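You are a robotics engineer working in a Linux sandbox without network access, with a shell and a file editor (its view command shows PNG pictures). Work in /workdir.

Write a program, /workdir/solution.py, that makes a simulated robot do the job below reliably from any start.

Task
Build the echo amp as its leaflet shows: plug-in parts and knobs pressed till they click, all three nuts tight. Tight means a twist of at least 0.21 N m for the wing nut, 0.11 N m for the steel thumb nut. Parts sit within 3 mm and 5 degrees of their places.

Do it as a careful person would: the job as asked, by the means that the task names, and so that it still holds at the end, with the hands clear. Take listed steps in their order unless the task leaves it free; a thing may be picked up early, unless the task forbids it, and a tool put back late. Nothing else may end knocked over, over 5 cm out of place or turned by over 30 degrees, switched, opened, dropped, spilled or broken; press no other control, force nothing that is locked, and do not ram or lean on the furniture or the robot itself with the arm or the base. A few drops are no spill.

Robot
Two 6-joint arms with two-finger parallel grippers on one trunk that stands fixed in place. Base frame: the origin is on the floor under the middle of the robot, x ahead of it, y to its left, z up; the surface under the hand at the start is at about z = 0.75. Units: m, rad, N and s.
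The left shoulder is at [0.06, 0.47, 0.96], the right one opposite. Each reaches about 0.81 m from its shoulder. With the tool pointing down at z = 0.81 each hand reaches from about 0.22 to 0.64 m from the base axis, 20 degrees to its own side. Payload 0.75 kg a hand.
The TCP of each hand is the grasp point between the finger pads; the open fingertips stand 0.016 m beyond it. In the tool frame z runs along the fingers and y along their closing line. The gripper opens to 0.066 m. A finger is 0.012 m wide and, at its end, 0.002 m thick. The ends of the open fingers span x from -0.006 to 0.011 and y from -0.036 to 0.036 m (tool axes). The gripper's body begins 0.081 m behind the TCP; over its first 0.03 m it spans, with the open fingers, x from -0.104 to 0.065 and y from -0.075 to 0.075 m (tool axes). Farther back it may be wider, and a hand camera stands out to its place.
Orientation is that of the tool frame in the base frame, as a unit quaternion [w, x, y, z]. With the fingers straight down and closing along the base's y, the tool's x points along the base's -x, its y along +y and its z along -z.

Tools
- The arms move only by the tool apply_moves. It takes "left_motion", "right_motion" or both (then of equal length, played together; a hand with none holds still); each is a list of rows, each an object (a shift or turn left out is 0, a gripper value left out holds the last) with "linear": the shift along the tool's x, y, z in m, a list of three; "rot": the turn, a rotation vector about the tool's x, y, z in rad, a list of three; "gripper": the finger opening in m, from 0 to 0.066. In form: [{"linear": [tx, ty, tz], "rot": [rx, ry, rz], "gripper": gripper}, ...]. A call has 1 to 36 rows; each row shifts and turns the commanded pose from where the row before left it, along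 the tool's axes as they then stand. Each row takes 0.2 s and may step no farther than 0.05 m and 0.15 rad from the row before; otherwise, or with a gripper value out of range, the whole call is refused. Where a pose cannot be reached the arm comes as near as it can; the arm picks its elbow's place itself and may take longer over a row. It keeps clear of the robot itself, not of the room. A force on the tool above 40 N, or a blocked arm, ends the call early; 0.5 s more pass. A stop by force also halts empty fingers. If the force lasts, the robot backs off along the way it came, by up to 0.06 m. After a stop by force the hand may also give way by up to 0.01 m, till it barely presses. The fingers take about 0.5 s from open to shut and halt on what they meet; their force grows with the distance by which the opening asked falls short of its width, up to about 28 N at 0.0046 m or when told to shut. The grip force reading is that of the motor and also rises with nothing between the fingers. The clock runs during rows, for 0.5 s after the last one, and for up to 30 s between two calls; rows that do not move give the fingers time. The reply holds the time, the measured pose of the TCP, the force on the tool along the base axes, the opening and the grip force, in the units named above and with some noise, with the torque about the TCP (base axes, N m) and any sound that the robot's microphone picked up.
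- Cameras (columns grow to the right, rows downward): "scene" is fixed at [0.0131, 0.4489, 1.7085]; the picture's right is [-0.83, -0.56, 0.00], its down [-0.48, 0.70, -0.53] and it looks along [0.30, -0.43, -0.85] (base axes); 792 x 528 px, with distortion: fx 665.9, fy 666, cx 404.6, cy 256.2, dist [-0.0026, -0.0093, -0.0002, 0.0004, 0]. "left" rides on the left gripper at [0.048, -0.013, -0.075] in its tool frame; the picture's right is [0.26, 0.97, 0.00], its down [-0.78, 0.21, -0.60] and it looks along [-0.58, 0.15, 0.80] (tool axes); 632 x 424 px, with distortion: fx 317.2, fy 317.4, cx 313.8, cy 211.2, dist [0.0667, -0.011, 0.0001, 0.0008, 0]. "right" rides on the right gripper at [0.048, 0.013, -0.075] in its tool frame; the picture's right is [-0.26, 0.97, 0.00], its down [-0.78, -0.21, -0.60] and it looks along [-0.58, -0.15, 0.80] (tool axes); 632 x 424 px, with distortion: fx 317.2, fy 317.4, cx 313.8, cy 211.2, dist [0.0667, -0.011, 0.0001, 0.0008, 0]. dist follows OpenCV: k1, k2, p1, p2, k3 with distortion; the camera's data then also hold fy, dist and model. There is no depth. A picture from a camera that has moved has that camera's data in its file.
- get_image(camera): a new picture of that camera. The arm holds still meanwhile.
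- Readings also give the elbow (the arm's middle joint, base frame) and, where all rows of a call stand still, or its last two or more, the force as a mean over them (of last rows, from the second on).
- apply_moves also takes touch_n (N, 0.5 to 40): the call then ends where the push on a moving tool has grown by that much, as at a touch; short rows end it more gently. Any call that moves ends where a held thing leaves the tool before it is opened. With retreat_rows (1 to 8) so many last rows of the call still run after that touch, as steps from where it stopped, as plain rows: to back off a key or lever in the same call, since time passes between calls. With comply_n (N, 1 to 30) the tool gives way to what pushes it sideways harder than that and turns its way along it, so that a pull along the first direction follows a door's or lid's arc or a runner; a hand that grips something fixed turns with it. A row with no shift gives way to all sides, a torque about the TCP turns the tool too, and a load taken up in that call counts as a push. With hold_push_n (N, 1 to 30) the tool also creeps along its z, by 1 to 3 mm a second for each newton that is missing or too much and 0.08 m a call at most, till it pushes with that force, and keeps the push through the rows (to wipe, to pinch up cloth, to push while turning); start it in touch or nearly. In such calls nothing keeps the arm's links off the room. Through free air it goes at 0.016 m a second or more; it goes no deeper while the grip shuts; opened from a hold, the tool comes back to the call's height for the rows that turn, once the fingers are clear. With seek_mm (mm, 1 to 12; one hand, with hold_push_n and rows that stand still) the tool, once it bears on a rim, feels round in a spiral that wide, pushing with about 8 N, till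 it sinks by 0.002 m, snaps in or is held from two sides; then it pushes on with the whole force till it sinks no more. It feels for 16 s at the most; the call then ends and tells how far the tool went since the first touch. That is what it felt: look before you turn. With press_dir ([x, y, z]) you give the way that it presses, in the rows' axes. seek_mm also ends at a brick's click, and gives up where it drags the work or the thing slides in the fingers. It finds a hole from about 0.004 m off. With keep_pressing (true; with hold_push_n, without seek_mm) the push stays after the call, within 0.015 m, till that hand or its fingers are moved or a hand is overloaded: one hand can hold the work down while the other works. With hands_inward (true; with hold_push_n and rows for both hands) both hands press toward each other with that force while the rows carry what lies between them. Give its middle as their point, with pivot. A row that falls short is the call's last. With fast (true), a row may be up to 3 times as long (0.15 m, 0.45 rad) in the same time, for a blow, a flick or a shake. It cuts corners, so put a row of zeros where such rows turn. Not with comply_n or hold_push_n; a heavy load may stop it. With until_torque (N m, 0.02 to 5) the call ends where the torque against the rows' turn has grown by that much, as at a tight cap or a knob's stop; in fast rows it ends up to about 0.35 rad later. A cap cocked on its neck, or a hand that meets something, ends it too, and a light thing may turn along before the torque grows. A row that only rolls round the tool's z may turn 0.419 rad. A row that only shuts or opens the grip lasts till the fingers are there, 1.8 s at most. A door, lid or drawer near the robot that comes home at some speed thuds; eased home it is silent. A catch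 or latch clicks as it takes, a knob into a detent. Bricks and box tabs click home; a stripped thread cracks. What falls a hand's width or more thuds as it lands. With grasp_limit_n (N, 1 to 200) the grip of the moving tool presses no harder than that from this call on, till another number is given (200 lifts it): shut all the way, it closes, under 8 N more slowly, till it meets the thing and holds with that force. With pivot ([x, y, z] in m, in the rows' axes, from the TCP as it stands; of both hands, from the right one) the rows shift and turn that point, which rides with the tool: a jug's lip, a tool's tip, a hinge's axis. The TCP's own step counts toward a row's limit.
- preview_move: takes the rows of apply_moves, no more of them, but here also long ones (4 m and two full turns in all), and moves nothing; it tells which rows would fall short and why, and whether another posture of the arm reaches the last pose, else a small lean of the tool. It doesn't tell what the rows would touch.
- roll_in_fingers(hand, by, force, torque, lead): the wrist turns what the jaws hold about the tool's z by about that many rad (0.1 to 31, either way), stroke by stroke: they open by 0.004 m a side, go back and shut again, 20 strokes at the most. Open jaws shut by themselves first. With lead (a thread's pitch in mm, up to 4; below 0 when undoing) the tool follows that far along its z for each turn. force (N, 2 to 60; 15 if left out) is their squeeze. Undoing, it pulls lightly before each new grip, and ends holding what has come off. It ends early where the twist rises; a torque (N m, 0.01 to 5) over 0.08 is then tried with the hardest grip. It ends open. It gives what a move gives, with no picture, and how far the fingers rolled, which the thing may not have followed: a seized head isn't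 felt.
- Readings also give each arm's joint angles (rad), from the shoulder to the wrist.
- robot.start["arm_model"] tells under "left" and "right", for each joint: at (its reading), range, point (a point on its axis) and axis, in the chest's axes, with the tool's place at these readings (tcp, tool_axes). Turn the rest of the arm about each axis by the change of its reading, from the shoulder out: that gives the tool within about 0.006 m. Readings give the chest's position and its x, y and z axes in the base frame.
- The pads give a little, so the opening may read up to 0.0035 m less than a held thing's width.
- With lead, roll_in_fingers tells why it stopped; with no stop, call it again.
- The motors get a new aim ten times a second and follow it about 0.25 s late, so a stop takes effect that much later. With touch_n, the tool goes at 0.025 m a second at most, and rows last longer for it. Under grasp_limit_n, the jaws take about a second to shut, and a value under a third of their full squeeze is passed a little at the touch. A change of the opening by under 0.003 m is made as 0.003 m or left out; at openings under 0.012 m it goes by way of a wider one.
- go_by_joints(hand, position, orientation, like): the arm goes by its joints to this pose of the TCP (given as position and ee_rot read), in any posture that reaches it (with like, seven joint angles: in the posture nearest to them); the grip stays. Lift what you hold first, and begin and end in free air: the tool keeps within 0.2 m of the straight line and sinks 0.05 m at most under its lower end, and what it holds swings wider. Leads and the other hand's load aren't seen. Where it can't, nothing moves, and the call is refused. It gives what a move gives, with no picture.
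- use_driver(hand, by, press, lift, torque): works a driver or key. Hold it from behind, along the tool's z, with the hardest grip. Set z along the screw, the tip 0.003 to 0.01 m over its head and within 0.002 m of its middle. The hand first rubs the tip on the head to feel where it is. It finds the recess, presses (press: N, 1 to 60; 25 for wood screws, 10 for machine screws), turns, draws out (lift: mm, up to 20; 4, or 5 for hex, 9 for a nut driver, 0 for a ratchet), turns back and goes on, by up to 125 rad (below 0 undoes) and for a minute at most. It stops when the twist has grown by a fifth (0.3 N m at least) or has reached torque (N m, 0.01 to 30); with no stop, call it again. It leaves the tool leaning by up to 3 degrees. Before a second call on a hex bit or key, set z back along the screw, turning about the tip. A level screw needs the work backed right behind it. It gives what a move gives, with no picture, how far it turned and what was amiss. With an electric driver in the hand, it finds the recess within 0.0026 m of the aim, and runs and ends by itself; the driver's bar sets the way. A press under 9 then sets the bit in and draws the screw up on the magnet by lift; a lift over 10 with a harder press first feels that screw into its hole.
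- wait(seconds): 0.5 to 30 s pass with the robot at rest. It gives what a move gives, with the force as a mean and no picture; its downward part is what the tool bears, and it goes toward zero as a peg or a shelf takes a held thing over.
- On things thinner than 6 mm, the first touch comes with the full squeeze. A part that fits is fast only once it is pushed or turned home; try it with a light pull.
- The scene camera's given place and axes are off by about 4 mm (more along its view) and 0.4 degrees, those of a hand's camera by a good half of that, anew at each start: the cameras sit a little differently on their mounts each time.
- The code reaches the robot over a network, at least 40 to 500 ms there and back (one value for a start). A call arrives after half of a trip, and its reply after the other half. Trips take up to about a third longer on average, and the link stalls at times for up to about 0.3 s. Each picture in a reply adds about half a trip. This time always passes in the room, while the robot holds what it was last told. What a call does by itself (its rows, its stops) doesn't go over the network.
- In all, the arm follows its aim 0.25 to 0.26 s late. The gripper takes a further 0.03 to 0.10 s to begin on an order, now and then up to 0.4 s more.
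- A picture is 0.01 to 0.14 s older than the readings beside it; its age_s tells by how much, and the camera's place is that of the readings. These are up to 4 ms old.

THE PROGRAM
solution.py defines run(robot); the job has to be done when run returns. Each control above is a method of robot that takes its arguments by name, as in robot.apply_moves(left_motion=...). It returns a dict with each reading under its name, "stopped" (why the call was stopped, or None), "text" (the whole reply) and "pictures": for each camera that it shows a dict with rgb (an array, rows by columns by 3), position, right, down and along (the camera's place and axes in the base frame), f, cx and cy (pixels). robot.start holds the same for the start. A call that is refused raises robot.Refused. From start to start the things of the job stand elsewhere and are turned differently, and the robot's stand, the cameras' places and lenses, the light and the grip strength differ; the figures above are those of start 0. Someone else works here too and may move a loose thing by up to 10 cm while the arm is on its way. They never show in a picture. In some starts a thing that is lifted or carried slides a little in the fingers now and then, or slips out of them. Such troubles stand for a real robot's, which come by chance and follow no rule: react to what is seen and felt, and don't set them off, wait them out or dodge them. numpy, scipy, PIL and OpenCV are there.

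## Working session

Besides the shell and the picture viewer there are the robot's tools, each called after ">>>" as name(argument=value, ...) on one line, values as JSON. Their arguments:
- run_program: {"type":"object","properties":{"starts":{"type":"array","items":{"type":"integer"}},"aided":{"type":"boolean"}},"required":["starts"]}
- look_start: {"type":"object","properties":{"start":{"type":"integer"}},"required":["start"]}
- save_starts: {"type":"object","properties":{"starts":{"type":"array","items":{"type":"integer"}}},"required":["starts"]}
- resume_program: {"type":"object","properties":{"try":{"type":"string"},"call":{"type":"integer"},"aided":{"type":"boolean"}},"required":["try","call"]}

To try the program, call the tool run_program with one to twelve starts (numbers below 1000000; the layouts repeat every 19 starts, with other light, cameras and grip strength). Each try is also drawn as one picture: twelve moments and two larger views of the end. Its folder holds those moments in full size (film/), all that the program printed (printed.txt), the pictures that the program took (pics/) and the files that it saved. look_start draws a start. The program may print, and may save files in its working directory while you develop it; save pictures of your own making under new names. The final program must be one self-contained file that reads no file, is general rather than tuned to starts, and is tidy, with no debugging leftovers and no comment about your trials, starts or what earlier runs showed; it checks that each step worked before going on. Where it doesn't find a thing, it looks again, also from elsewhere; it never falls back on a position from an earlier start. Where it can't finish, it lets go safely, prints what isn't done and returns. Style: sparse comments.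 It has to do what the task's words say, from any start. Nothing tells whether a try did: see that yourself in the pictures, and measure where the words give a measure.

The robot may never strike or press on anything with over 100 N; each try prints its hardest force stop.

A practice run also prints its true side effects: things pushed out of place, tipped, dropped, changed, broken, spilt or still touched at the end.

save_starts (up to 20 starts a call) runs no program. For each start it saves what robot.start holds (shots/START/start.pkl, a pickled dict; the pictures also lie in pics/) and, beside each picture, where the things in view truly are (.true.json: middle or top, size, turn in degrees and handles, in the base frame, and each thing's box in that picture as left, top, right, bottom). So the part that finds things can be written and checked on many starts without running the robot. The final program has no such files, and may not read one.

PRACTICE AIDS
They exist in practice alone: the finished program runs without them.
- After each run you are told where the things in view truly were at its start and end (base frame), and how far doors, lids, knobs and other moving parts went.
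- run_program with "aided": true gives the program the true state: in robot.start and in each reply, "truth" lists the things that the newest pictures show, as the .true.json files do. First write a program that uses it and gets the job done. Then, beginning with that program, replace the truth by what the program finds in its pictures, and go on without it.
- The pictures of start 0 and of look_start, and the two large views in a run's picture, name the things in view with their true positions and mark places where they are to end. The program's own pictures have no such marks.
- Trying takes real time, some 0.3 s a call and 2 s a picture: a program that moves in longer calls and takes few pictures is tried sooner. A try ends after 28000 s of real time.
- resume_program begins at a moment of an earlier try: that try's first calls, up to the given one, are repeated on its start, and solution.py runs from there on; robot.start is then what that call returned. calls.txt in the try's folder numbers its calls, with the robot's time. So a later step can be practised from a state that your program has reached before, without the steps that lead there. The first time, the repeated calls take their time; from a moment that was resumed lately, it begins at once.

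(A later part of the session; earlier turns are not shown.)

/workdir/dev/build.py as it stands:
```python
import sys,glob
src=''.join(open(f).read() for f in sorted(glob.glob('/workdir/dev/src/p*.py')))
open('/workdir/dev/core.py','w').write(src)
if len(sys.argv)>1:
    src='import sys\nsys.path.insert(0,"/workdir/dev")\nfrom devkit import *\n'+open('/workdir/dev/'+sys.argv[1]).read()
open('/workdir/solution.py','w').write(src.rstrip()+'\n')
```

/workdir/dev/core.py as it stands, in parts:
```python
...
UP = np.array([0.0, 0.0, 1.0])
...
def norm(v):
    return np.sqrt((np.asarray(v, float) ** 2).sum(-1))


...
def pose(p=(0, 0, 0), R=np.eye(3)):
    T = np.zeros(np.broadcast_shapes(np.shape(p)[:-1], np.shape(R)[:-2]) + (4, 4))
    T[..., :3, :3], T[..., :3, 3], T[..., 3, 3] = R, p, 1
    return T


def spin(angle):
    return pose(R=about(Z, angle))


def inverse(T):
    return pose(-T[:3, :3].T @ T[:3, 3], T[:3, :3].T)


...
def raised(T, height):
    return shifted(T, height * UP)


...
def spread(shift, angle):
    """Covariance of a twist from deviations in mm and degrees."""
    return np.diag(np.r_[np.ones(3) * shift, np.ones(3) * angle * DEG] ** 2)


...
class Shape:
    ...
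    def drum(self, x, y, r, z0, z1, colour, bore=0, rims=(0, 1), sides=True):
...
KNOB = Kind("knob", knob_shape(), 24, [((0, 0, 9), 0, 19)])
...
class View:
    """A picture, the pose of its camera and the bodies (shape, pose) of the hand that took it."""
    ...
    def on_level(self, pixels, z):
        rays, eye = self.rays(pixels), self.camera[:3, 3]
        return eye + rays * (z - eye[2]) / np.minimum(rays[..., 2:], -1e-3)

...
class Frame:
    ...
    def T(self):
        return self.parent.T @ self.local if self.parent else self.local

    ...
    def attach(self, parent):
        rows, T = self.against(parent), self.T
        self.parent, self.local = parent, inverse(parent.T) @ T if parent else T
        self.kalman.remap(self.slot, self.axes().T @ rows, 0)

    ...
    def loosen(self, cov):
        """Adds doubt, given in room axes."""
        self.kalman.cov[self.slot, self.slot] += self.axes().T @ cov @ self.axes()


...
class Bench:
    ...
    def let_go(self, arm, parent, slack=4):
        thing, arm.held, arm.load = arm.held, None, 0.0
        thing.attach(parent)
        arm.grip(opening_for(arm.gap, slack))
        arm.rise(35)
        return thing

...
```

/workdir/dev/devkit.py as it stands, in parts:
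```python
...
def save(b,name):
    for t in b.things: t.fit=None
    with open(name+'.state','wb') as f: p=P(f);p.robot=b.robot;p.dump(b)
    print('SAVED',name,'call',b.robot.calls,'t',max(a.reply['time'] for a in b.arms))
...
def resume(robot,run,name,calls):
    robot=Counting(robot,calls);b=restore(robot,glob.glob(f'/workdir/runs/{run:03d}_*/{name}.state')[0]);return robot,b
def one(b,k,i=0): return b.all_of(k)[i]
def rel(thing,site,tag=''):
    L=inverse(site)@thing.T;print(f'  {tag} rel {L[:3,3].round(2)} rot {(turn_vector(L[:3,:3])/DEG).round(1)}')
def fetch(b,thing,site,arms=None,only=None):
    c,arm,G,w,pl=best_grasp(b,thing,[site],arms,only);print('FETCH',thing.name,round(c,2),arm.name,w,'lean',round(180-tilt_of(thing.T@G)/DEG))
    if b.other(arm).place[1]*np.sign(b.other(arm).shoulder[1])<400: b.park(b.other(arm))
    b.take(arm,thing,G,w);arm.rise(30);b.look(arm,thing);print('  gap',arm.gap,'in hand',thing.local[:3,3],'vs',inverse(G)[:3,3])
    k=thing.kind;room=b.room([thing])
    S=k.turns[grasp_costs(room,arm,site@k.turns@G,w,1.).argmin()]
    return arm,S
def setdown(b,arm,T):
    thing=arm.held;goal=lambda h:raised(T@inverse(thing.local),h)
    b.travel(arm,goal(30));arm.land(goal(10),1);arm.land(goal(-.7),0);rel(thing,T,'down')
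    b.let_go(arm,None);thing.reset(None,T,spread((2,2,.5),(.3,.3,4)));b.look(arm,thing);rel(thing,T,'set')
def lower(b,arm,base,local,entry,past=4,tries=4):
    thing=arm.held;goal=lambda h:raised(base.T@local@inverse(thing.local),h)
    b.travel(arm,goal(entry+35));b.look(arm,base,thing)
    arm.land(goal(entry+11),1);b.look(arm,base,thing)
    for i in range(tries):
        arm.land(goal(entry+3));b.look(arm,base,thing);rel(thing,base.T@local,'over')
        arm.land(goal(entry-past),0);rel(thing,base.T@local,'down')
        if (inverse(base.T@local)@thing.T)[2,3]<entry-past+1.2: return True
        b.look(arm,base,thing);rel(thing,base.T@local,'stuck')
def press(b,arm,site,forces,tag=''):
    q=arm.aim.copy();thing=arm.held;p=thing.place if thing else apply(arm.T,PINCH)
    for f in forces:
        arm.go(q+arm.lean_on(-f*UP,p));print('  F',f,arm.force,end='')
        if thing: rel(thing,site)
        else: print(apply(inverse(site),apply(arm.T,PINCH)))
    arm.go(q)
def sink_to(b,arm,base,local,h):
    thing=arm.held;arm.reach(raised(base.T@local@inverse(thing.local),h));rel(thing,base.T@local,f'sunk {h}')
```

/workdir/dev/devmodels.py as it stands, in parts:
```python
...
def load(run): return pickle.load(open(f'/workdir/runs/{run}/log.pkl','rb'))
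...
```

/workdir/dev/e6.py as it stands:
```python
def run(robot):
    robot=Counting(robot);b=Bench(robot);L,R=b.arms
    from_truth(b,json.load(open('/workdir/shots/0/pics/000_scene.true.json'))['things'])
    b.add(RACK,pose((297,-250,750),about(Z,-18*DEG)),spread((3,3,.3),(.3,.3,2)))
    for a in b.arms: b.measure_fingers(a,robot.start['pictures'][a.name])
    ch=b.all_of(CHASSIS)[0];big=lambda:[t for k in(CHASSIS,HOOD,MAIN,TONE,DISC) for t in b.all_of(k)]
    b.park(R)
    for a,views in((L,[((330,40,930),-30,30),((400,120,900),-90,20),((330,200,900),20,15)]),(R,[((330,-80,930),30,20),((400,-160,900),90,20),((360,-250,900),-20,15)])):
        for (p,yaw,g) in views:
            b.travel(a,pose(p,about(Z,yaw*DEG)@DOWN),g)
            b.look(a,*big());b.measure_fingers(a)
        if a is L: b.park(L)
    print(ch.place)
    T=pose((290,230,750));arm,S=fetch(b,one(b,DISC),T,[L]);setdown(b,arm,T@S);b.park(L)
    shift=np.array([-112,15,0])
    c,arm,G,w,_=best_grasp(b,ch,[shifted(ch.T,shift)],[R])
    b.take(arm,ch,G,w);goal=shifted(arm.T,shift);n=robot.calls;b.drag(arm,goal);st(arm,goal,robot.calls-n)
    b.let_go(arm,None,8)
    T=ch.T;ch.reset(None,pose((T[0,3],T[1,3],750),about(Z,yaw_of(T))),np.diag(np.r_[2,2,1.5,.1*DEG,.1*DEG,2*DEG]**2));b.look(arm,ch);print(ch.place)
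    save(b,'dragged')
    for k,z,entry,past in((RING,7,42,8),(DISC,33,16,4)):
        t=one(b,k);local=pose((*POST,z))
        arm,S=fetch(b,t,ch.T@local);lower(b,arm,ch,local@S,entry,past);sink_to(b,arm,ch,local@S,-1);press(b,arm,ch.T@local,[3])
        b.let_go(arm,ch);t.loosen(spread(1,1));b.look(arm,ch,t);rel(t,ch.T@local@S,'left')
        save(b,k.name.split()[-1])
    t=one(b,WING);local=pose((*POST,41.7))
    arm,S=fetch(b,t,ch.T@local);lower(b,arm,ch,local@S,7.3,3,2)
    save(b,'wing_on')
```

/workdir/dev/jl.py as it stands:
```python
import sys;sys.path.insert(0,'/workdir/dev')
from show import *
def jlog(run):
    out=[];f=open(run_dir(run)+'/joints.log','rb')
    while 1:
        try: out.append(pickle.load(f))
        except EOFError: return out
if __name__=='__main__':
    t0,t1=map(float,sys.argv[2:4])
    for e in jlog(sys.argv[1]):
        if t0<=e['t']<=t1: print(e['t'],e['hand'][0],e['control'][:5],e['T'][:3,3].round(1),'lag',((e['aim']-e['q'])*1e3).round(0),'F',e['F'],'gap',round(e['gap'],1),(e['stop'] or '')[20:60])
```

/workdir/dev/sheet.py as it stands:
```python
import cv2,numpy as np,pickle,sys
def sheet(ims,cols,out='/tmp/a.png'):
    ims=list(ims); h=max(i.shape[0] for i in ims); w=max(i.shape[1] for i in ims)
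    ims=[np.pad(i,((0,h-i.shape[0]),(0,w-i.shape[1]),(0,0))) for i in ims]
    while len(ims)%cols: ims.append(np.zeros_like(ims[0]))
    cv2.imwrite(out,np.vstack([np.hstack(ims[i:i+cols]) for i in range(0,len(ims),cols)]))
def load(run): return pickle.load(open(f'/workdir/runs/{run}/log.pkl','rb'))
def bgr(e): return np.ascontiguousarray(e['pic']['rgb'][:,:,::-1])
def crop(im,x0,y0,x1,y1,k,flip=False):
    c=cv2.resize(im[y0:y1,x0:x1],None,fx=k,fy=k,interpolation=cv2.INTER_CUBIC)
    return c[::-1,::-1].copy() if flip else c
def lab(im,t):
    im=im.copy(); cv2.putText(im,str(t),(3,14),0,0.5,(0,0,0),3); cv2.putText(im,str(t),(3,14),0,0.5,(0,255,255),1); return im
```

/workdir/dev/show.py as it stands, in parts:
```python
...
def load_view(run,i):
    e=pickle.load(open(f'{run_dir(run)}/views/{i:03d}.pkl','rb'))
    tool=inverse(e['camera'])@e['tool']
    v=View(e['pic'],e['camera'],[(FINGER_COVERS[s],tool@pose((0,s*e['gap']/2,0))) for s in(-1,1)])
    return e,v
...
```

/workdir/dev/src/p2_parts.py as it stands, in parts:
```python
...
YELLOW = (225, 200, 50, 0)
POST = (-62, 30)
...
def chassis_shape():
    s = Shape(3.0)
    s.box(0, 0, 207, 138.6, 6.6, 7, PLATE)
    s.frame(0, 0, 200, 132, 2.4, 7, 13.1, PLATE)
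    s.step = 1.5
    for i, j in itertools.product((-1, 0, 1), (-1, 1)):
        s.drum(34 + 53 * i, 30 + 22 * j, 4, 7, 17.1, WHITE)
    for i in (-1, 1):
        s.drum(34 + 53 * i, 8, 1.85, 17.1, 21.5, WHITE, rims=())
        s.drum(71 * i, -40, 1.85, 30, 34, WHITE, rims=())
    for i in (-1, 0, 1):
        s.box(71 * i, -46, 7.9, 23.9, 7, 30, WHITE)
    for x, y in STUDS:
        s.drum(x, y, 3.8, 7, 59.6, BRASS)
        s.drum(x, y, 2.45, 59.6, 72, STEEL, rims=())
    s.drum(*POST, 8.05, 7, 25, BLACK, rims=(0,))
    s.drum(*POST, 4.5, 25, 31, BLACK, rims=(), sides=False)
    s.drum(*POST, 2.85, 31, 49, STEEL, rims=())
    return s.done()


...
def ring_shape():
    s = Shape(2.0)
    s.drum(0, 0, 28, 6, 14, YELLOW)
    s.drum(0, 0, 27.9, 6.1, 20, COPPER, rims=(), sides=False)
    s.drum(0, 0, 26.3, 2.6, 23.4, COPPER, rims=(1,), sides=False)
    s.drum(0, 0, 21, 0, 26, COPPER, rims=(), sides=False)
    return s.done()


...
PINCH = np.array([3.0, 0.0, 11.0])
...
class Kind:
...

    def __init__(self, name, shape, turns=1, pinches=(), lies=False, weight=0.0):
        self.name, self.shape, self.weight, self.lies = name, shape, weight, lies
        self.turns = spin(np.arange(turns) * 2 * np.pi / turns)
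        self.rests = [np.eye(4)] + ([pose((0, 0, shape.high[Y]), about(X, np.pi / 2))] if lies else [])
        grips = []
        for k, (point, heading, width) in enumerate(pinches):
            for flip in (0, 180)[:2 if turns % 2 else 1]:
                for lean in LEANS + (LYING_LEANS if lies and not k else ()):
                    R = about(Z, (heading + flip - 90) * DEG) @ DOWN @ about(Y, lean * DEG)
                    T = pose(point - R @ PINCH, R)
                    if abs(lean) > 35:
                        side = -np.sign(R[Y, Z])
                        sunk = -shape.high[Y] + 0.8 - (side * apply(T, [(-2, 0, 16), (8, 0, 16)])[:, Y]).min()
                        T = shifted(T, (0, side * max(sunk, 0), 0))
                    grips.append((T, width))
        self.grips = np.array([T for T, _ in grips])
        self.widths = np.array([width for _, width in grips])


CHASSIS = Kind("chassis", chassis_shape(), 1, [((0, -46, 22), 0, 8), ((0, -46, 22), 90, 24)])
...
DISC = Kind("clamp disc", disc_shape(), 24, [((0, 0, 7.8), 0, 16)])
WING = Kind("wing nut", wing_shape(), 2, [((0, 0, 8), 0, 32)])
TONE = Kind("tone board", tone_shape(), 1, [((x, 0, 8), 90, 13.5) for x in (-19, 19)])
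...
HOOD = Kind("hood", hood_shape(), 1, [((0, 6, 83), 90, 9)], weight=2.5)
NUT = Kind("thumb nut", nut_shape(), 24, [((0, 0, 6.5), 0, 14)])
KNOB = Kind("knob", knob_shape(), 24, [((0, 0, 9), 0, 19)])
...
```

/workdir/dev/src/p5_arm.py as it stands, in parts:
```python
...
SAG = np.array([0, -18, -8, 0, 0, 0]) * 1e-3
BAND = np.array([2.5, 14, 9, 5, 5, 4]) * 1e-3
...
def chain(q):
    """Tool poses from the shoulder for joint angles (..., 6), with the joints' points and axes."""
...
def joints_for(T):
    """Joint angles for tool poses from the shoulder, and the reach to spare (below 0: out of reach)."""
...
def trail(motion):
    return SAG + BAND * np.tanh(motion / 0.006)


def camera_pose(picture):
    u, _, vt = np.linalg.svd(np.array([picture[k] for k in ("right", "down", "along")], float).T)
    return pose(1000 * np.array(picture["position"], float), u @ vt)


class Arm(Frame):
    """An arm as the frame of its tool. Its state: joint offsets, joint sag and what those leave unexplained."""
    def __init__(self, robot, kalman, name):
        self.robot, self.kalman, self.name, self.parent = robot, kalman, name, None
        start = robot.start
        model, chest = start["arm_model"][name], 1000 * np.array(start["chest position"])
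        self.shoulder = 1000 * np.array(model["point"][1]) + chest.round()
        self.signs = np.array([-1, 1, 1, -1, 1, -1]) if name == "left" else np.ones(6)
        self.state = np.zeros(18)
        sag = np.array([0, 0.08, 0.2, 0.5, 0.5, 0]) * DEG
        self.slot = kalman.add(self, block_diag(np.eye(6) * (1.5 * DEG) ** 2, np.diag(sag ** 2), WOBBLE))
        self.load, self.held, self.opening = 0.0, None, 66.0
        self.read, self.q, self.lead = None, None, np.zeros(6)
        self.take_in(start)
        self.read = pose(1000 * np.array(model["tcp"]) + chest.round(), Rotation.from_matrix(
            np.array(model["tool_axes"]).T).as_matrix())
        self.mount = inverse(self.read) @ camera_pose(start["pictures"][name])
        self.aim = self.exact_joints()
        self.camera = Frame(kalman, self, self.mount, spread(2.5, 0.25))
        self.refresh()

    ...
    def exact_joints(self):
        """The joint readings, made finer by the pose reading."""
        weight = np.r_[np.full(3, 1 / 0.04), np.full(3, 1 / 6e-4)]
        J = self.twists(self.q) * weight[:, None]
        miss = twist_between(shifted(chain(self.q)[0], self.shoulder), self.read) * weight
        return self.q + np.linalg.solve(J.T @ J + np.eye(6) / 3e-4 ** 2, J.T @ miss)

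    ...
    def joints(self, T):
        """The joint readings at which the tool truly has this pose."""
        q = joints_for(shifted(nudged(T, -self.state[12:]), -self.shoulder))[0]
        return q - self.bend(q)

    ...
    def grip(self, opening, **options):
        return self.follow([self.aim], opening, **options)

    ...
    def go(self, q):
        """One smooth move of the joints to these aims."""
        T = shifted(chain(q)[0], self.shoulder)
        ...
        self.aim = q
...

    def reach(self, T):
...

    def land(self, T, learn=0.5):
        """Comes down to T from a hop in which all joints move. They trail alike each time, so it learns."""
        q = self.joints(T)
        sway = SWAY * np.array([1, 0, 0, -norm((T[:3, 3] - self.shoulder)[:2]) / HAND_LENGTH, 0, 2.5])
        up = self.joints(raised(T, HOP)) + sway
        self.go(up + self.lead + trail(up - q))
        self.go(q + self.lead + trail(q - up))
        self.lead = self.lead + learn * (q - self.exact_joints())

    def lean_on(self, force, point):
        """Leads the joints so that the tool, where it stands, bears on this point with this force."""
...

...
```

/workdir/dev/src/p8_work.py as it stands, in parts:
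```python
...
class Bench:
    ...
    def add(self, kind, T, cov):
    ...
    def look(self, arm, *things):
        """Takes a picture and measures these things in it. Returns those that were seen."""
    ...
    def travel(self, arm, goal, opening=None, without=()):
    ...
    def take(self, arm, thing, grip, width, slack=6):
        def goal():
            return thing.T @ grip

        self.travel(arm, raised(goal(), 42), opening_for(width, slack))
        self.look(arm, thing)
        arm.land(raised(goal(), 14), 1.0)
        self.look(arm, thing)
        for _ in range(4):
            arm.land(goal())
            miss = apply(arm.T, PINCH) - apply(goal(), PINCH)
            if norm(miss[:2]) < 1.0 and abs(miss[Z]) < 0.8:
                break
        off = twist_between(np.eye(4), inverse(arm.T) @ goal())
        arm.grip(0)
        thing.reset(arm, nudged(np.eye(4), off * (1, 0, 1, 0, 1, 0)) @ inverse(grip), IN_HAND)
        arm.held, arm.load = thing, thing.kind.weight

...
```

View /tmp/a.png

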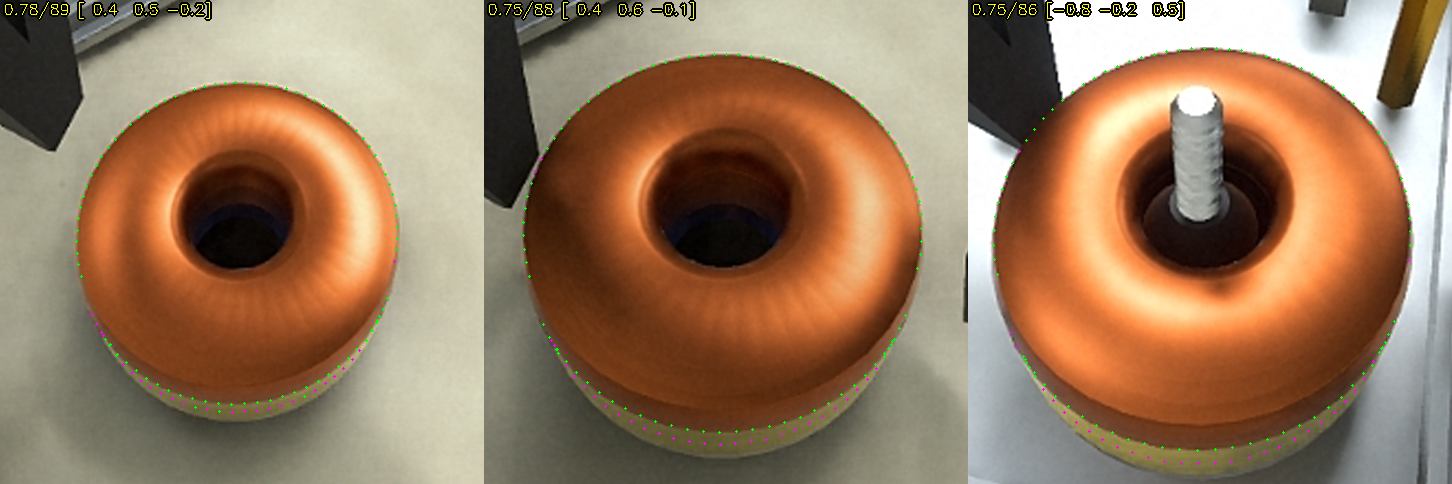

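```bash
cd /workdir; python3 - <<'E'
p='dev/src/p2_parts.py';s=open(p).read()
s=s.replace("s.drum(0, 0, 28, 6, 14, YELLOW)","s.drum(0, 0, 28, 7, 18, YELLOW)").replace("26.3, 2.6, 23.4","27.1, 2.6, 24.2").replace("s.drum(0, 0, 27.9, 6.1, 20,","s.drum(0, 0, 27.9, 7.1, 21,")
open(p,'w').write(s)
E
python3 dev/build.py; cat > /tmp/t.py <<'E'
import sys;sys.path.insert(0,'/workdir/dev')
from refine import *
s=pickle.load(open('/workdir/shots/0/start.pkl','rb'));p=s['pictures']['scene'];v=View(p,camera_pose(p))
print(v.on_level(np.array([[190,292],[167,387],[143,413]]),760))
e,v=load_view(17,20);print(v.on_level(np.array([[632-(665-493)/.78,424-232/.78]]),766))
e,v=load_view(17,21);print(v.on_level(np.array([[632-(1133-986)/.78,424-224/.78]]),766))
E
python3 /tmp/t.py
```

```text
[[593.44 216.7  760.  ]
 [508.08 354.21 760.  ]
 [508.43 402.86 760.  ]]
[[326.95 244.12 766.  ]]
[[333.17 244.48 766.  ]]
```

```bash
cd /workdir; python3 - <<'E'
s=open('dev/e6.py').read()
s=s.replace("    for a in b.arms: b.measure_fingers","    for p in((598,216),(512,354),(512,403),(329,246)): b.add(KNOB,pose((*p,750)),spread((4,4,.3),(.3,.3,2)))\n    for a in b.arms: b.measure_fingers",1).replace("(290,230,750)","(310,320,750)")
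open('dev/e6.py','w').write(s)
s=open('dev/devkit.py').read()
s=s.replace("arm.land(goal(10),1)","arm.land(goal(6))").replace("arm.land(goal(entry+11),1);b.look(arm,base,thing)\n    ","").replace("b.travel(arm,goal(entry+35))","b.travel(arm,goal(entry+25))").replace("arm.land(goal(entry+3))","arm.land(goal(entry+3.5))")
open('dev/devkit.py','w').write(s)
s=open('dev/src/p8_work.py').read()
s=s.replace("arm.land(raised(goal(), 14), 1.0)","arm.land(raised(goal(), 14))")
open('dev/src/p8_work.py','w').write(s)
E
python3 dev/build.py e6.py
```

```text
(no output)
```

>>> run_program(starts=[0])

```text
start 0: the program ran to its end; ended at 204 s after 174 calls; force stops 0; side effects: am wing is still touched; picture: runs/019_start0/film.png
truly, at the start (base frame, m): amplifier chassis middle [0.466, -0.03, 0.786], turned -88.0 degrees; ring transformer middle [0.346, 0.15, 0.763], turned -51.0 degrees; clamp disc middle [0.307, -0.032, 0.754], turned -39.0 degrees; main board middle [0.513, -0.228, 0.764], turned -90.0 degrees; tone board middle [0.512, -0.314, 0.772], turned 0.0 degrees; amplifier hood middle [0.488, 0.214, 0.795], turned 89.0 degrees; wing nut middle [0.394, 0.392, 0.757], turned -120.0 degrees; capacitor middle [0.454, -0.504, 0.758], turned 93.0 degrees; capacitor middle [0.373, -0.202, 0.758], turned 28.0 degrees; heat sink middle [0.578, -0.266, 0.757], turned -21.0 degrees; relay middle [0.313, -0.348, 0.758], turned 6.0 degrees; blue player module middle [0.311, -0.207, 0.769], turned -108.0 degrees; red radio module middle [0.297, -0.25, 0.769], turned -108.0 degrees; flat fuse middle [0.597, -0.384, 0.753], turned 28.0 degrees; steel thumb nut middle [0.325, -0.513, 0.755], turned -107.0 degrees; steel thumb nut middle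 [0.387, -0.346, 0.755], turned -18.0 degrees
truly, at the end (base frame, m): amplifier chassis middle [0.348, -0.016, 0.786], turned -89.0 degrees; ring transformer middle [0.377, 0.047, 0.77], turned -89.0 degrees; clamp disc middle [0.428, 0.02, 0.762], turned -80.0 degrees; main board middle [0.513, -0.228, 0.764], turned -90.0 degrees; tone board middle [0.512, -0.314, 0.772], turned 0.0 degrees; amplifier hood middle [0.488, 0.214, 0.795], turned 89.0 degrees; wing nut middle [0.377, 0.046, 0.806], turned -90.0 degrees; capacitor middle [0.454, -0.504, 0.758], turned 93.0 degrees; capacitor middle [0.373, -0.202, 0.758], turned 28.0 degrees; heat sink middle [0.578, -0.266, 0.757], turned -21.0 degrees; relay middle [0.313, -0.348, 0.758], turned 6.0 degrees; blue player module middle [0.311, -0.207, 0.769], turned -108.0 degrees; red radio module middle [0.297, -0.25, 0.769], turned -108.0 degrees; flat fuse middle [0.597, -0.384, 0.753], turned 28.0 degrees; steel thumb nut middle [0.325, -0.513, 0.755], turned -107.0 degrees; steel thumb nut middle [0.387, -0.346, 0.755], turned -18.0 degrees
  over rel [-0.97  0.02 16.81] rot [ 0.1  0.2 -0.1]
  down rel [ 0.14  3.52 20.61] rot [ 0.4 -0.5  0.1]
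  v26 l | chassis ok 0.88/369 d=[0.2 0.1 0.1] 0.0 | clamp disc ok 0.84/94 d=[0. 0. 0.] 0.1
  stuck rel [-0.83  3.76 20.54] rot [ 0.6 -0.3  0.1]
  v27 l | chassis ok 0.88/355 d=[ 0.  -0.   0.1] 0.0 | clamp disc ok 0.86/96 d=[0. 0. 0.] 0.1
  over rel [-0.94 -0.01 17.38] rot [-0.1  0.3 -0.2]
  down rel [-0.44  3.72 20.67] rot [ 0.2 -0.3  0.5]
  v28 l | chassis ok 0.88/374 d=[ 0.1 -0.1 -0.1] 0.0 | clamp disc ok 0.76/85 d=[0. 0. 0.] 0.0
  stuck rel [-1.25  3.93 20.38] rot [ 0.5 -0.2  0.4]
  v29 l | chassis ok 0.87/360 d=[-0.  0.  0.] 0.0 | clamp disc ok 0.81/90 d=[0. 0. 0.] 0.0
  over rel [-1.72  1.6  20.49] rot [0.4 0.1 0.4]
  down rel [ 0.58  3.5  20.81] rot [ 0.3 -0.4  0.1]
  v30 l | chassis ok 0.86/370 d=[ 0.2 -0.   0.1] 0.0 | clamp disc ok 0.79/88 d=[0. 0. 0.] 0.0
  stuck rel [-0.4   3.85 20.68] rot [ 0.6 -0.3  0.2]
  sunk -1 rel [ 4.58  6.46 20.53] rot [ 1.2 -1.7  0.2]
  F 3 [ 1.   0.4 29.7]   rel [ 4.73  6.66 20.53] rot [ 1.2 -1.8  0.1]
    #143 apply_moves t=171.5 stop=None ["left hand out of reach, approached as far as the arm can: row 1 (row 1: the arm can't take that pose from this posture; short by 0.0 m and 0.052 rad)"]
  v31 l | chassis ok 0.86/497 d=[-0.2 -0.1 -0. ] 0.0 | clamp disc NO 0.31/40 d=[0. 0. 0.] 0.0
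  left rel [ 4.87  6.69 20.64] rot [ 1.2 -1.8  0.4]
SAVED disc call 145 t 172.4
FETCH wing nut inf left 32 lean 0
  v32 l | wing nut ok 0.95/125 d=[ 1.1 -1.8  0. ] 0.3
  v33 l | wing nut ok 0.88/119 d=[ 0.  -0.1  0. ] 0.3
  v34 l | wing nut ok 0.92/127 d=[ 1.6 -0.6  1.6] 1.3
  gap 31.0 in hand [ 1.78  0.28 17.62] vs [ 3.  0. 19.]
  v35 l | chassis ok 0.91/221 d=[ 0.  -0.2  0.1] 0.1 | wing nut ok 0.92/104 d=[-0.1 -0.   0.2] 0.4
  v36 l | chassis ok 0.88/153 d=[ 0.4 -0.1  0.2] 0.1 | wing nut ok 0.84/54 d=[-0.  -0.   0.1] 0.1
  over rel [-0.07 -0.33  8.84] rot [-0.2  0.1 -0.1]
  down rel [-0.38  3.75  8.99] rot [ 0.6 -0.6  0.2]
  v37 l | chassis ok 0.94/171 d=[ 0.1 -0.  -0. ] 0.0 | wing nut ok 0.55/32 d=[ 0.  0. -0.] 0.1
  stuck rel [-0.27  3.79  8.91] rot [ 0.6 -0.5  0.4]
  v38 l | chassis ok 0.91/160 d=[-0.1  0.  -0. ] 0.0 | wing nut NO 0.54/36 d=[-0.  0.  0.] 0.0
  over rel [-0.32 -0.08  9.53] rot [ 0.3 -0.2 -0.2]
  down rel [-0.01  0.65  5.98] rot [ 0.2 -0.1  0.1]
  v39 l | chassis ok 0.90/154 d=[0.1 0.1 0.1] 0.0 | wing nut NO 0.45/23 d=[-0.  0. -0.] 0.0
  stuck rel [-0.1   0.57  5.71] rot [ 0.2 -0.1  0.1]
SAVED wing_on call 174 t 203.3
```

```bash
cd /workdir; grep -n "" runs/019_start0/printed.txt | sed -n 17,46p | cut -c1-200; python3 dev/jl.py 19 140 172; python3 dev/show.py 19 C 23 24 25 38
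```

```text
17:  v11 r | chassis ok 0.95/415 d=[ 0.2 -0.4  0.2] 0.1
18:  11 t=92.5 p=[301.2 -21.5 778.2] gap=23.9 gf=28.2 F=[-5.2 -5.5  8.1] tq=[0.05, -0.33, 0.05] lag=[-8.  1. -2. -4.  0.  2.] err=[-6.1 -0.8 -3. ] [-0.4  0.6  0.1]
19:  v12 r | chassis ok 0.86/406 d=[ 1.  -0.3 -0.4] 1.2
20:[347.57 -16.65 749.57]
21:SAVED dragged call 71 t 95.4
22:FETCH ring transformer 0.0 left 56 lean 0
23:  v13 l | ring transformer ok 0.79/93 d=[ 0.4 -0.4  0.6] 0.1
24:  v14 l | ring transformer ok 0.89/105 d=[0.2 0.2 0.3] 0.1
25:  v15 l | ring transformer ok 0.77/93 d=[-0.8 -0.8  1.1] 0.3
26:  gap 55.5 in hand [ 1.87  0.14 23.2 ] vs [ 3.  0. 24.]
27:  v16 l | chassis ok 0.91/404 d=[ 0.4 -0.4  0.2] 0.2 | ring transformer ok 0.91/109 d=[-0. -0.  0.] 0.0
28:  v17 l | chassis ok 0.88/473 d=[0.3 0.2 0.7] 0.2 | ring transformer ok 0.93/112 d=[ 0. -0.  0.] 0.0
29:  over rel [-2.6  -0.99 39.8 ] rot [-0.4  0.5 -0.1]
30:  down rel [-0.41 -1.14 31.97] rot [-0.1  0.2 -0.2]
31:  sunk -1 rel [-0.29  0.25  1.68] rot [ 0.3  0.2 -0.1]
32:  F 3 [ 2.  -3.6 12.8]   rel [-0.3   0.27  1.58] rot [ 0.  -0.1 -0.1]
33:  v18 l | chassis ok 0.90/556 d=[0.3 0.2 0.1] 0.1 | ring transformer ok 0.94/110 d=[ 0.1  0.6 -0.5] 0.5
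34:  left rel [-0.75  0.04  0.86] rot [ 0.4  0.2 -0.1]
35:SAVED transformer call 98 t 129.1
36:FETCH clamp disc 0.0 left 16 lean 0
37:  v19 l | clamp disc ok 0.94/127 d=[-0.  -0.2 -0.1] 0.1
38:  v20 l | clamp disc ok 0.97/116 d=[ 0.1 -0.   0.3] 0.1
39:  v21 l | clamp disc ok 0.88/98 d=[ 0.1 -0.3  1.5] 1.1
40:  gap 14.6 in hand [ 3.15  0.08 17.71] vs [ 3.   0.  18.8]
41:  v22 l | chassis ok 0.87/415 d=[0.2 0.1 0.1] 0.1 | clamp disc ok 0.79/85 d=[-0. -0.  0.] 0.1
42:  v23 l | chassis ok 0.88/358 d=[-0.4  0.2 -0.7] 0.1 | clamp disc ok 0.84/93 d=[0.1 0.1 0.1] 0.2
43:  over rel [-0.88  0.72 19.31] rot [0.4 0.1 0.2]
44:  down rel [ 0.53  3.47 21.18] rot [ 0.2 -0.5  0.1]
45:  v24 l | chassis ok 0.87/371 d=[ 0.6 -0.   0.3] 0.1 | clamp disc ok 0.78/87 d=[0.  0.  0.1] 0.1
46:  stuck rel [-0.06  3.91 20.68] rot [ 0.5 -0.4 -0. ]
140.7 l go_by [312.  316.5 769.3] lag [-2. -1.  2.  0. -7. -0.] F [ 2.4 -0.5  5. ] gap 28.5 
141.6 l go_by [312.7 317.8 782.2] lag [  3. -24.  -6.   0.   3.   2.] F [ 0.5 -1.2 -7.4] gap 28.5 
142.5 l go_by [311.5 316.5 768.9] lag [-2. -0.  1.  1. -4. -1.] F [ 2.3 -0.7  4.8] gap 28.5 
143.6 l apply [311.4 316.5 768.4] lag [-1. -2.  0.  0. -2. -0.] F [-2.6  2.   7.9] gap 14.6 
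144.6 l go_by [311.8 315.8 799.8] lag [  1. -22. -13.  -2.   8.  -0.] F [ 0.4  0.7 -7.2] gap 14.6 
149.2 l apply [372.5  47.1 840.8] lag [-0. -4. -5.  3. -6. -3.] F [-1.   1.   3.9] gap 14.6 
150.4 l go_by [376.4  46.  841.1] lag [  1. -18. -12.  -8.  -4.   5.] F [-1.7  2.5 -0.8] gap 14.6 
151.3 l go_by [374.8  46.9 821.2] lag [-4. -0. -4.  2. -1.  1.] F [ 2.4 -2.5  9.9] gap 14.6 
152.5 l go_by [374.3  47.  822.1] lag [  2. -38. -14.  -6.   2.   8.] F [ 0.9 -1.1 -7. ] gap 14.6 
153.4 l go_by [377.1  45.9 821.7] lag [ -8.  10.   9.   5. -17.  -7.] F [ 0.2  0.1 19.4] gap 14.6 
154.6 l go_by [373.8  46.2 828.8] lag [  4. -39. -14.  -9.   5.   9.] F [ 0.7 -0.4 -6.4] gap 14.6 
155.5 l go_by [373.3  46.2 818. ] lag [-2. -5. -4.  3.  1. -4.] F [ 0.5 -2.8  3.9] gap 14.6 
156.8 l go_by [374.1  46.1 822.6] lag [  4. -38. -14.  -8.   6.   2.] F [ 1.7 -2.8 -6.3] gap 14.6 
157.8 l go_by [377.1  46.3 821.1] lag [-6. 10.  2. -0. -9. -3.] F [ 2.1 -2.1 18.1] gap 14.6 
159.0 l go_by [374.4  46.3 830.3] lag [  1. -40. -12.  -2.   2.  -2.] F [-0.3 -0.1 -6.8] gap 14.6 
159.9 l go_by [373.4  45.7 818.9] lag [ -2.  -9.   3.   6.  -6. -10.] F [ 1.5 -1.9  3.9] gap 14.6 
161.2 l go_by [374.3  47.  823.6] lag [  3. -38. -14.  -5.   2.   5.] F [ 0.  -1.6 -6.2] gap 14.6 
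162.1 l go_by [377.4  46.8 821.2] lag [ -9.   7.   7.   5. -15.  -3.] F [ 0.2  2.3 15.4] gap 14.6 
163.5 l go_by [374.1  46.7 830.9] lag [  4. -35. -20.  -8.   9.  10.] F [-0.8 -0.5 -6.9] gap 14.6 
164.4 l go_by [374.9  46.9 821.2] lag [-3. -1. -4.  1. -0. -1.] F [ 2.9 -2.8  9.1] gap 14.6 
165.6 l go_by [374.   45.9 824.4] lag [  3. -35. -15.  -4.   4.  -1.] F [-0.9  0.4 -5.3] gap 14.6 
166.6 l go_by [377.1  45.8 821.2] lag [ -7.   9.   5.   2. -12.  -5.] F [ 1.7 -1.  16.9] gap 14.6 
167.8 l go_by [379.9  42.3 820.9] lag [ -7.  31.  10.  -4. -12.  -1.] F [ 1.2  0.5 28.2] gap 14.6 
168.7 l go_by [380.1  42.1 820.9] lag [-8. 37. 17. -1. -9. -5.] F [ 1.   0.4 29.7] gap 14.6 
169.6 l go_by [380.1  42.  821. ] lag [ -7.  31.  10.  -4. -11.   1.] F [-9.1 12.7 24. ] gap 14.6 
171.5 l apply [380.1  41.6 821.6] lag [ -6.  32.  11.  -4. -10.   2.] F [ 2.3 -2.5  1.4] gap 22.6 
```

View /tmp/a.png

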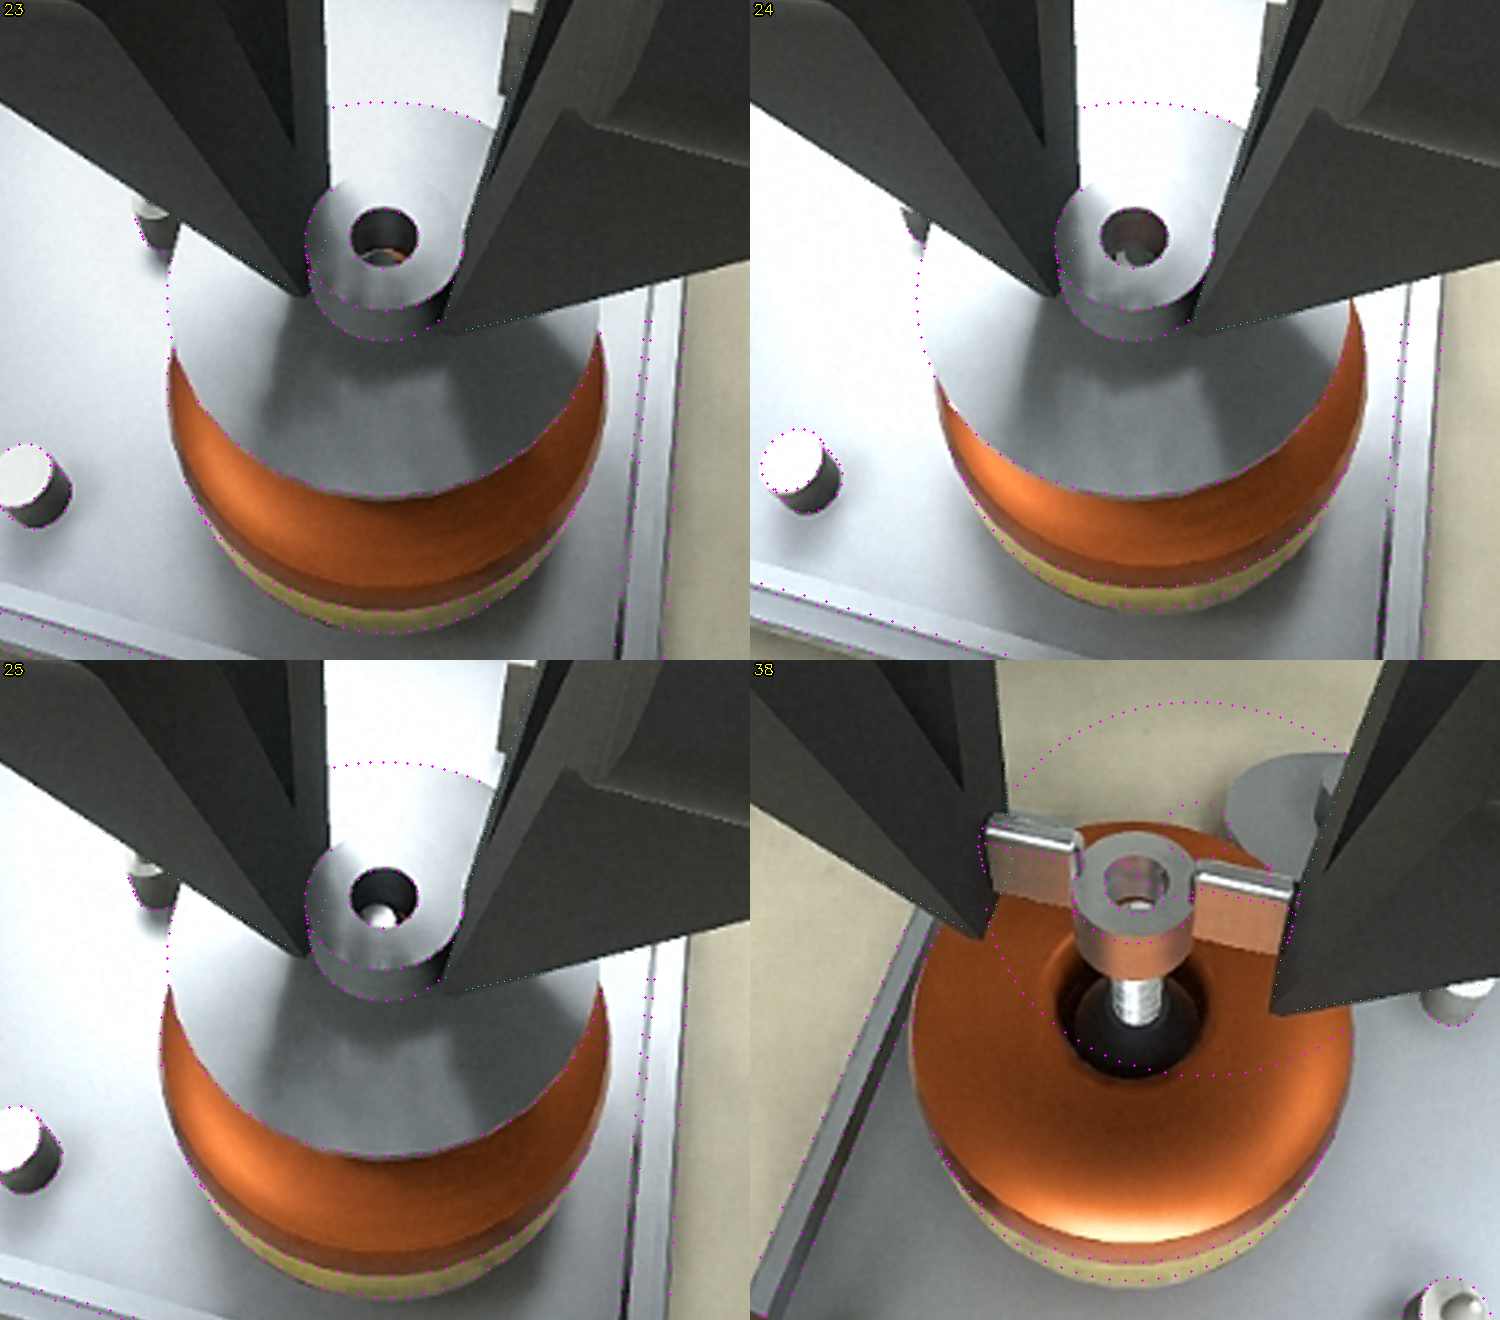

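```bash
cd /workdir
python3 - <<'E'
p='dev/src/p5_arm.py';s=open(p).read()
s=s.replace('''        self.go(q + self.lead + trail(q - up))
        self.lead = self.lead + learn * (q - self.exact_joints())
''','''        self.offset = self.lead + trail(q - up)
        self.go(q + self.offset)
        self.lead = self.lead + learn * np.clip(q - self.exact_joints(), -0.006, 0.006)

    def sink(self, depth):
        """Goes on straight down after a landing."""
        q = self.aim - self.offset
        return self.go(joints_for(raised(chain(q)[0], -depth))[0] + self.offset)
''')
s=s.replace("self.read, self.q, self.lead = None, None, np.zeros(6)","self.read, self.q, self.lead, self.offset = None, None, np.zeros(6), np.zeros(6)")
open(p,'w').write(s)
p='dev/src/p2_parts.py';s=open(p).read()
s=s.replace("2.85, 31, 49,","2.85, 31, 53,")
s=s.replace("lies=False, weight=0.0):","lies=False, weight=0.0, ahead=3.0):").replace("T = pose(point - R @ PINCH, R)","T = pose(point - R @ (ahead, 0, PINCH[Z]), R)")
s=s.replace('[((0, 0, 8), 0, 32)])','[((0, 0, 8), 0, 32)], ahead=1.0)').replace('[((0, 0, 6.5), 0, 14)])','[((0, 0, 6.5), 0, 14)], ahead=1.0)')
open(p,'w').write(s)
p='dev/devkit.py';s=open(p).read()
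a=s.index('def lower(');b=s.index('def press(')
s=s[:a]+'''def lower(b,arm,base,local,entry,past=4,tries=4,over=3):
    thing=arm.held;goal=lambda h:raised(base.T@local@inverse(thing.local),h);at=lambda:(inverse(base.T@local)@thing.T)[:3,3]
    b.travel(arm,goal(entry+25));b.look(arm,base,thing)
    for i in range(tries):
        for j in range(4):
            arm.land(goal(entry+over))
            if j==0: b.look(arm,base,thing)
            if norm(at()[:2])<.5: break
        print('  over',j,at(),end='');arm.sink(at()[2]-entry+past);print(' down',at(),'Fz',arm.force[2])
        if at()[2]<entry-past+1.5: return True
        b.look(arm,base,thing);rel(thing,base.T@local,'stuck')
'''+s[b:]
s=s.replace("thing=arm.held;arm.reach(raised(base.T@local@inverse(thing.local),h))","thing=arm.held;arm.sink((inverse(base.T@local)@thing.T)[2,3]-h)")
open(p,'w').write(s)
E
cat > dev/e7.py <<'E'
def run(robot):
    robot,b=resume(robot,19,'transformer',98);L,R=b.arms;ch=one(b,CHASSIS)
    t=one(b,DISC);local=pose((*POST,33))
    arm,S=fetch(b,t,ch.T@local);lower(b,arm,ch,local@S,20,5);sink_to(b,arm,ch,local@S,-1)
    b.let_go(arm,ch);t.loosen(spread(1,1));b.look(arm,ch,t);rel(t,ch.T@local@S,'left')
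    save(b,'disc')
    t=one(b,WING);local=pose((*POST,41.7))
    arm,S=fetch(b,t,ch.T@local)
    q5=arm.joints(ch.T@local@inverse(t.local))[5];local=local@spin(q5+np.pi/2);print('q5',arm.joints(ch.T@local@inverse(t.local))[5])
    lower(b,arm,ch,local,11.3,4,1)
    save(b,'wing_on')
    e5=np.eye(6)[5]
    for i in range(3):
        q=arm.aim.copy();f=arm.lean_on(-2*UP,t.place)
        for k in range(1,5):
            arm.go(q+f+e5*k*np.pi/4);print('  ',(inverse(ch.T@local)@t.T)[:3,3],'lag',((arm.aim-arm.exact_joints())*1e3).round(0),arm.reply['left_torque'])
        arm.go(q+e5*np.pi);t.loosen(spread(1,2));b.look(arm,ch,t);t.attach(ch)
        arm.grip(40);arm.go(q);t.loosen(spread(.5,1));b.look(arm,ch,t);print('  nut',(inverse(ch.T@local)@t.T)[:3,3]);arm.grip(0);t.attach(arm);print('  gap',arm.gap)
    save(b,'wing3')
E
python3 dev/build.py e7.py; grep -c . runs/019_start0/calls.txt; sed -n 96,100p runs/019_start0/calls.txt
```

```text
174
96 128.2 s apply_moves
97 129.1 s go_by_joints
98 129.3 s get_image
99 133.6 s apply_moves
100 134.6 s apply_moves
```

>>> resume_program(try="019_start0", call=98)

```text
start 0: the program ran to its end; ended at 227 s after 82 calls; force stops 0; side effects: am wing is still touched; picture: runs/020_start0/film.png
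truly, at the start (base frame, m): amplifier chassis middle [0.466, -0.03, 0.786], turned -88.0 degrees; ring transformer middle [0.346, 0.15, 0.763], turned -51.0 degrees; clamp disc middle [0.307, -0.032, 0.754], turned -39.0 degrees; main board middle [0.513, -0.228, 0.764], turned -90.0 degrees; tone board middle [0.512, -0.314, 0.772], turned 0.0 degrees; amplifier hood middle [0.488, 0.214, 0.795], turned 89.0 degrees; wing nut middle [0.394, 0.392, 0.757], turned -120.0 degrees; capacitor middle [0.454, -0.504, 0.758], turned 93.0 degrees; capacitor middle [0.373, -0.202, 0.758], turned 28.0 degrees; heat sink middle [0.578, -0.266, 0.757], turned -21.0 degrees; relay middle [0.313, -0.348, 0.758], turned 6.0 degrees; blue player module middle [0.311, -0.207, 0.769], turned -108.0 degrees; red radio module middle [0.297, -0.25, 0.769], turned -108.0 degrees; flat fuse middle [0.597, -0.384, 0.753], turned 28.0 degrees; steel thumb nut middle [0.325, -0.513, 0.755], turned -107.0 degrees; steel thumb nut middle [0.387, -0.346, 0.755], turned -18.0 degrees
truly, at the end (base frame, m): amplifier chassis middle [0.348, -0.015, 0.786], turned -89.0 degrees; ring transformer middle [0.376, 0.048, 0.77], turned -88.0 degrees; clamp disc middle [0.377, 0.048, 0.787], turned -88.0 degrees; main board middle [0.513, -0.228, 0.764], turned -90.0 degrees; tone board middle [0.512, -0.314, 0.772], turned 0.0 degrees; amplifier hood middle [0.488, 0.214, 0.795], turned 89.0 degrees; wing nut middle [0.376, 0.047, 0.803], turned 131.0 degrees; capacitor middle [0.454, -0.504, 0.758], turned 93.0 degrees; capacitor middle [0.373, -0.202, 0.758], turned 28.0 degrees; heat sink middle [0.578, -0.266, 0.757], turned -21.0 degrees; relay middle [0.313, -0.348, 0.758], turned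 6.0 degrees; blue player module middle [0.311, -0.207, 0.769], turned -108.0 degrees; red radio module middle [0.297, -0.25, 0.769], turned -108.0 degrees; flat fuse middle [0.597, -0.384, 0.753], turned 28.0 degrees; steel thumb nut middle [0.325, -0.513, 0.755], turned -107.0 degrees; steel thumb nut middle [0.387, -0.346, 0.755], turned -18.0 degrees
 chassis ok 0.86/352 d=[0.1 0.1 0.1] 0.0 | clamp disc ok 0.80/89 d=[0.1 0.  0.1] 0.2
  over 2 [ 0.03  0.45 22.34] down [-0.06  0.16 15.23] Fz 3.9
  sunk -1 rel [0.31 0.44 1.45] rot [0.  0.2 0.2]
  v5 l | chassis ok 0.91/502 d=[-0.1 -0.   0. ] 0.0 | clamp disc ok 0.98/121 d=[-0.4  0.8 -1.4] 0.5
  left rel [-0.53  0.14  0.06] rot [0.5 0.  0.2]
SAVED disc call 127 t 159.4
FETCH wing nut 0.0 left 32 lean 0
  v6 l | wing nut ok 0.92/121 d=[ 1.  -1.7  0.1] 0.5
  v7 l | wing nut ok 0.90/122 d=[0.1 0.2 0. ] 0.0
  v8 l | wing nut ok 0.90/122 d=[ 1.  -0.1  0.6] 2.0
  gap 31.0 in hand [ 0.21  0.45 18.68] vs [ 1.  0. 19.]
q5 -1.5700724756106061
  v9 l | chassis ok 0.88/286 d=[ 0.2 -0.4 -0.1] 0.1 | wing nut ok 0.90/123 d=[-0.1 -0.   0.1] 1.0
  v10 l | chassis ok 0.94/387 d=[ 0.1  0.2 -0. ] 0.0 | wing nut ok 0.92/110 d=[-0.1 -0.   0.1] 0.5
  over 2 [ 0.2  -0.09 14.2 ] down [0.41 0.19 6.7 ] Fz 2.9
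SAVED wing_on call 150 t 187.6
   [0.43 0.82 5.7 ] lag [-0. -4.  3.  1.  2.  3.] [0.35, 0.16, 0.0]
   [0.79 0.32 5.41] lag [ 1. -4.  3.  2.  4.  3.] [0.28, 0.21, 0.0]
   [ 1.1 -0.   5.3] lag [ 3. -4.  2.  0.  4. 11.] [0.17, 0.44, 0.08]
   [ 1.12 -0.43  4.98] lag [ 3. -4.  1.  1.  4. 10.] [0.0, 0.21, 0.1]
  v11 l | chassis ok 0.96/315 d=[-0.3 -0.2 -0.3] 0.0 | wing nut ok 0.91/102 d=[-0.3 -0.1  0.1] 2.3
  v12 l | chassis ok 0.92/318 d=[0.3 0.2 0.3] 0.0 | wing nut ok 0.85/98 d=[-0.1  0.  -0.1] 0.5
  nut [0.02 0.15 4.94]
  gap 31.0
   [ 0.1  -0.11  4.97] lag [ 1. -5.  0.  2.  1.  9.] [0.13, 0.08, 0.03]
   [ 0.02 -0.48  4.85] lag [ 0. -6.  0.  3.  2.  3.] [-0.01, 0.04, 0.02]
   [-0.27 -0.54  4.66] lag [ 2. -6. -0. -0.  3. 13.] [-0.01, 0.37, 0.06]
   [-0.6  -0.34  4.56] lag [ 2. -6. -1. -0.  3.  9.] [0.05, 0.02, 0.02]
  v13 l | chassis ok 0.94/305 d=[-0.5  0.2 -0.4] 0.0 | wing nut ok 0.96/107 d=[ 0.3 -0.8 -0. ] 2.9
  v14 l | chassis ok 0.92/308 d=[0.1 0.2 0.4] 0.1 | wing nut ok 0.86/101 d=[-0.1 -0.1 -0.2] 0.7
  nut [-0.19  0.12  4.5 ]
  gap 31.0
   [-0.19 -0.18  4.46] lag [ 0. -7. -1.  3.  0.  4.] [0.32, 0.2, 0.02]
   [-0.43 -0.66  4.44] lag [ 1. -7. -1.  2.  0.  1.] [0.27, 0.19, 0.02]
   [-0.71 -0.64  4.17] lag [ 1. -7. -2.  2.  3.  7.] [0.13, 0.11, -0.01]
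   [-1.22 -0.32  3.97] lag [ 2. -7. -3. -0.  4.  7.] [0.41, 0.16, 0.02]
  v15 l | chassis ok 0.93/299 d=[-0.4  0.4 -0.2] 0.1 | wing nut ok 0.98/110 d=[ 0.4 -0.9 -0.1] 2.9
  v16 l | chassis ok 0.90/310 d=[-0.2  0.5  0.5] 0.1 | wing nut ok 0.80/92 d=[-0. -0. -0.] 0.7
  nut [-0.45  0.1   4.04]
  gap 31.0
SAVED wing3 call 180 t 227.1
```

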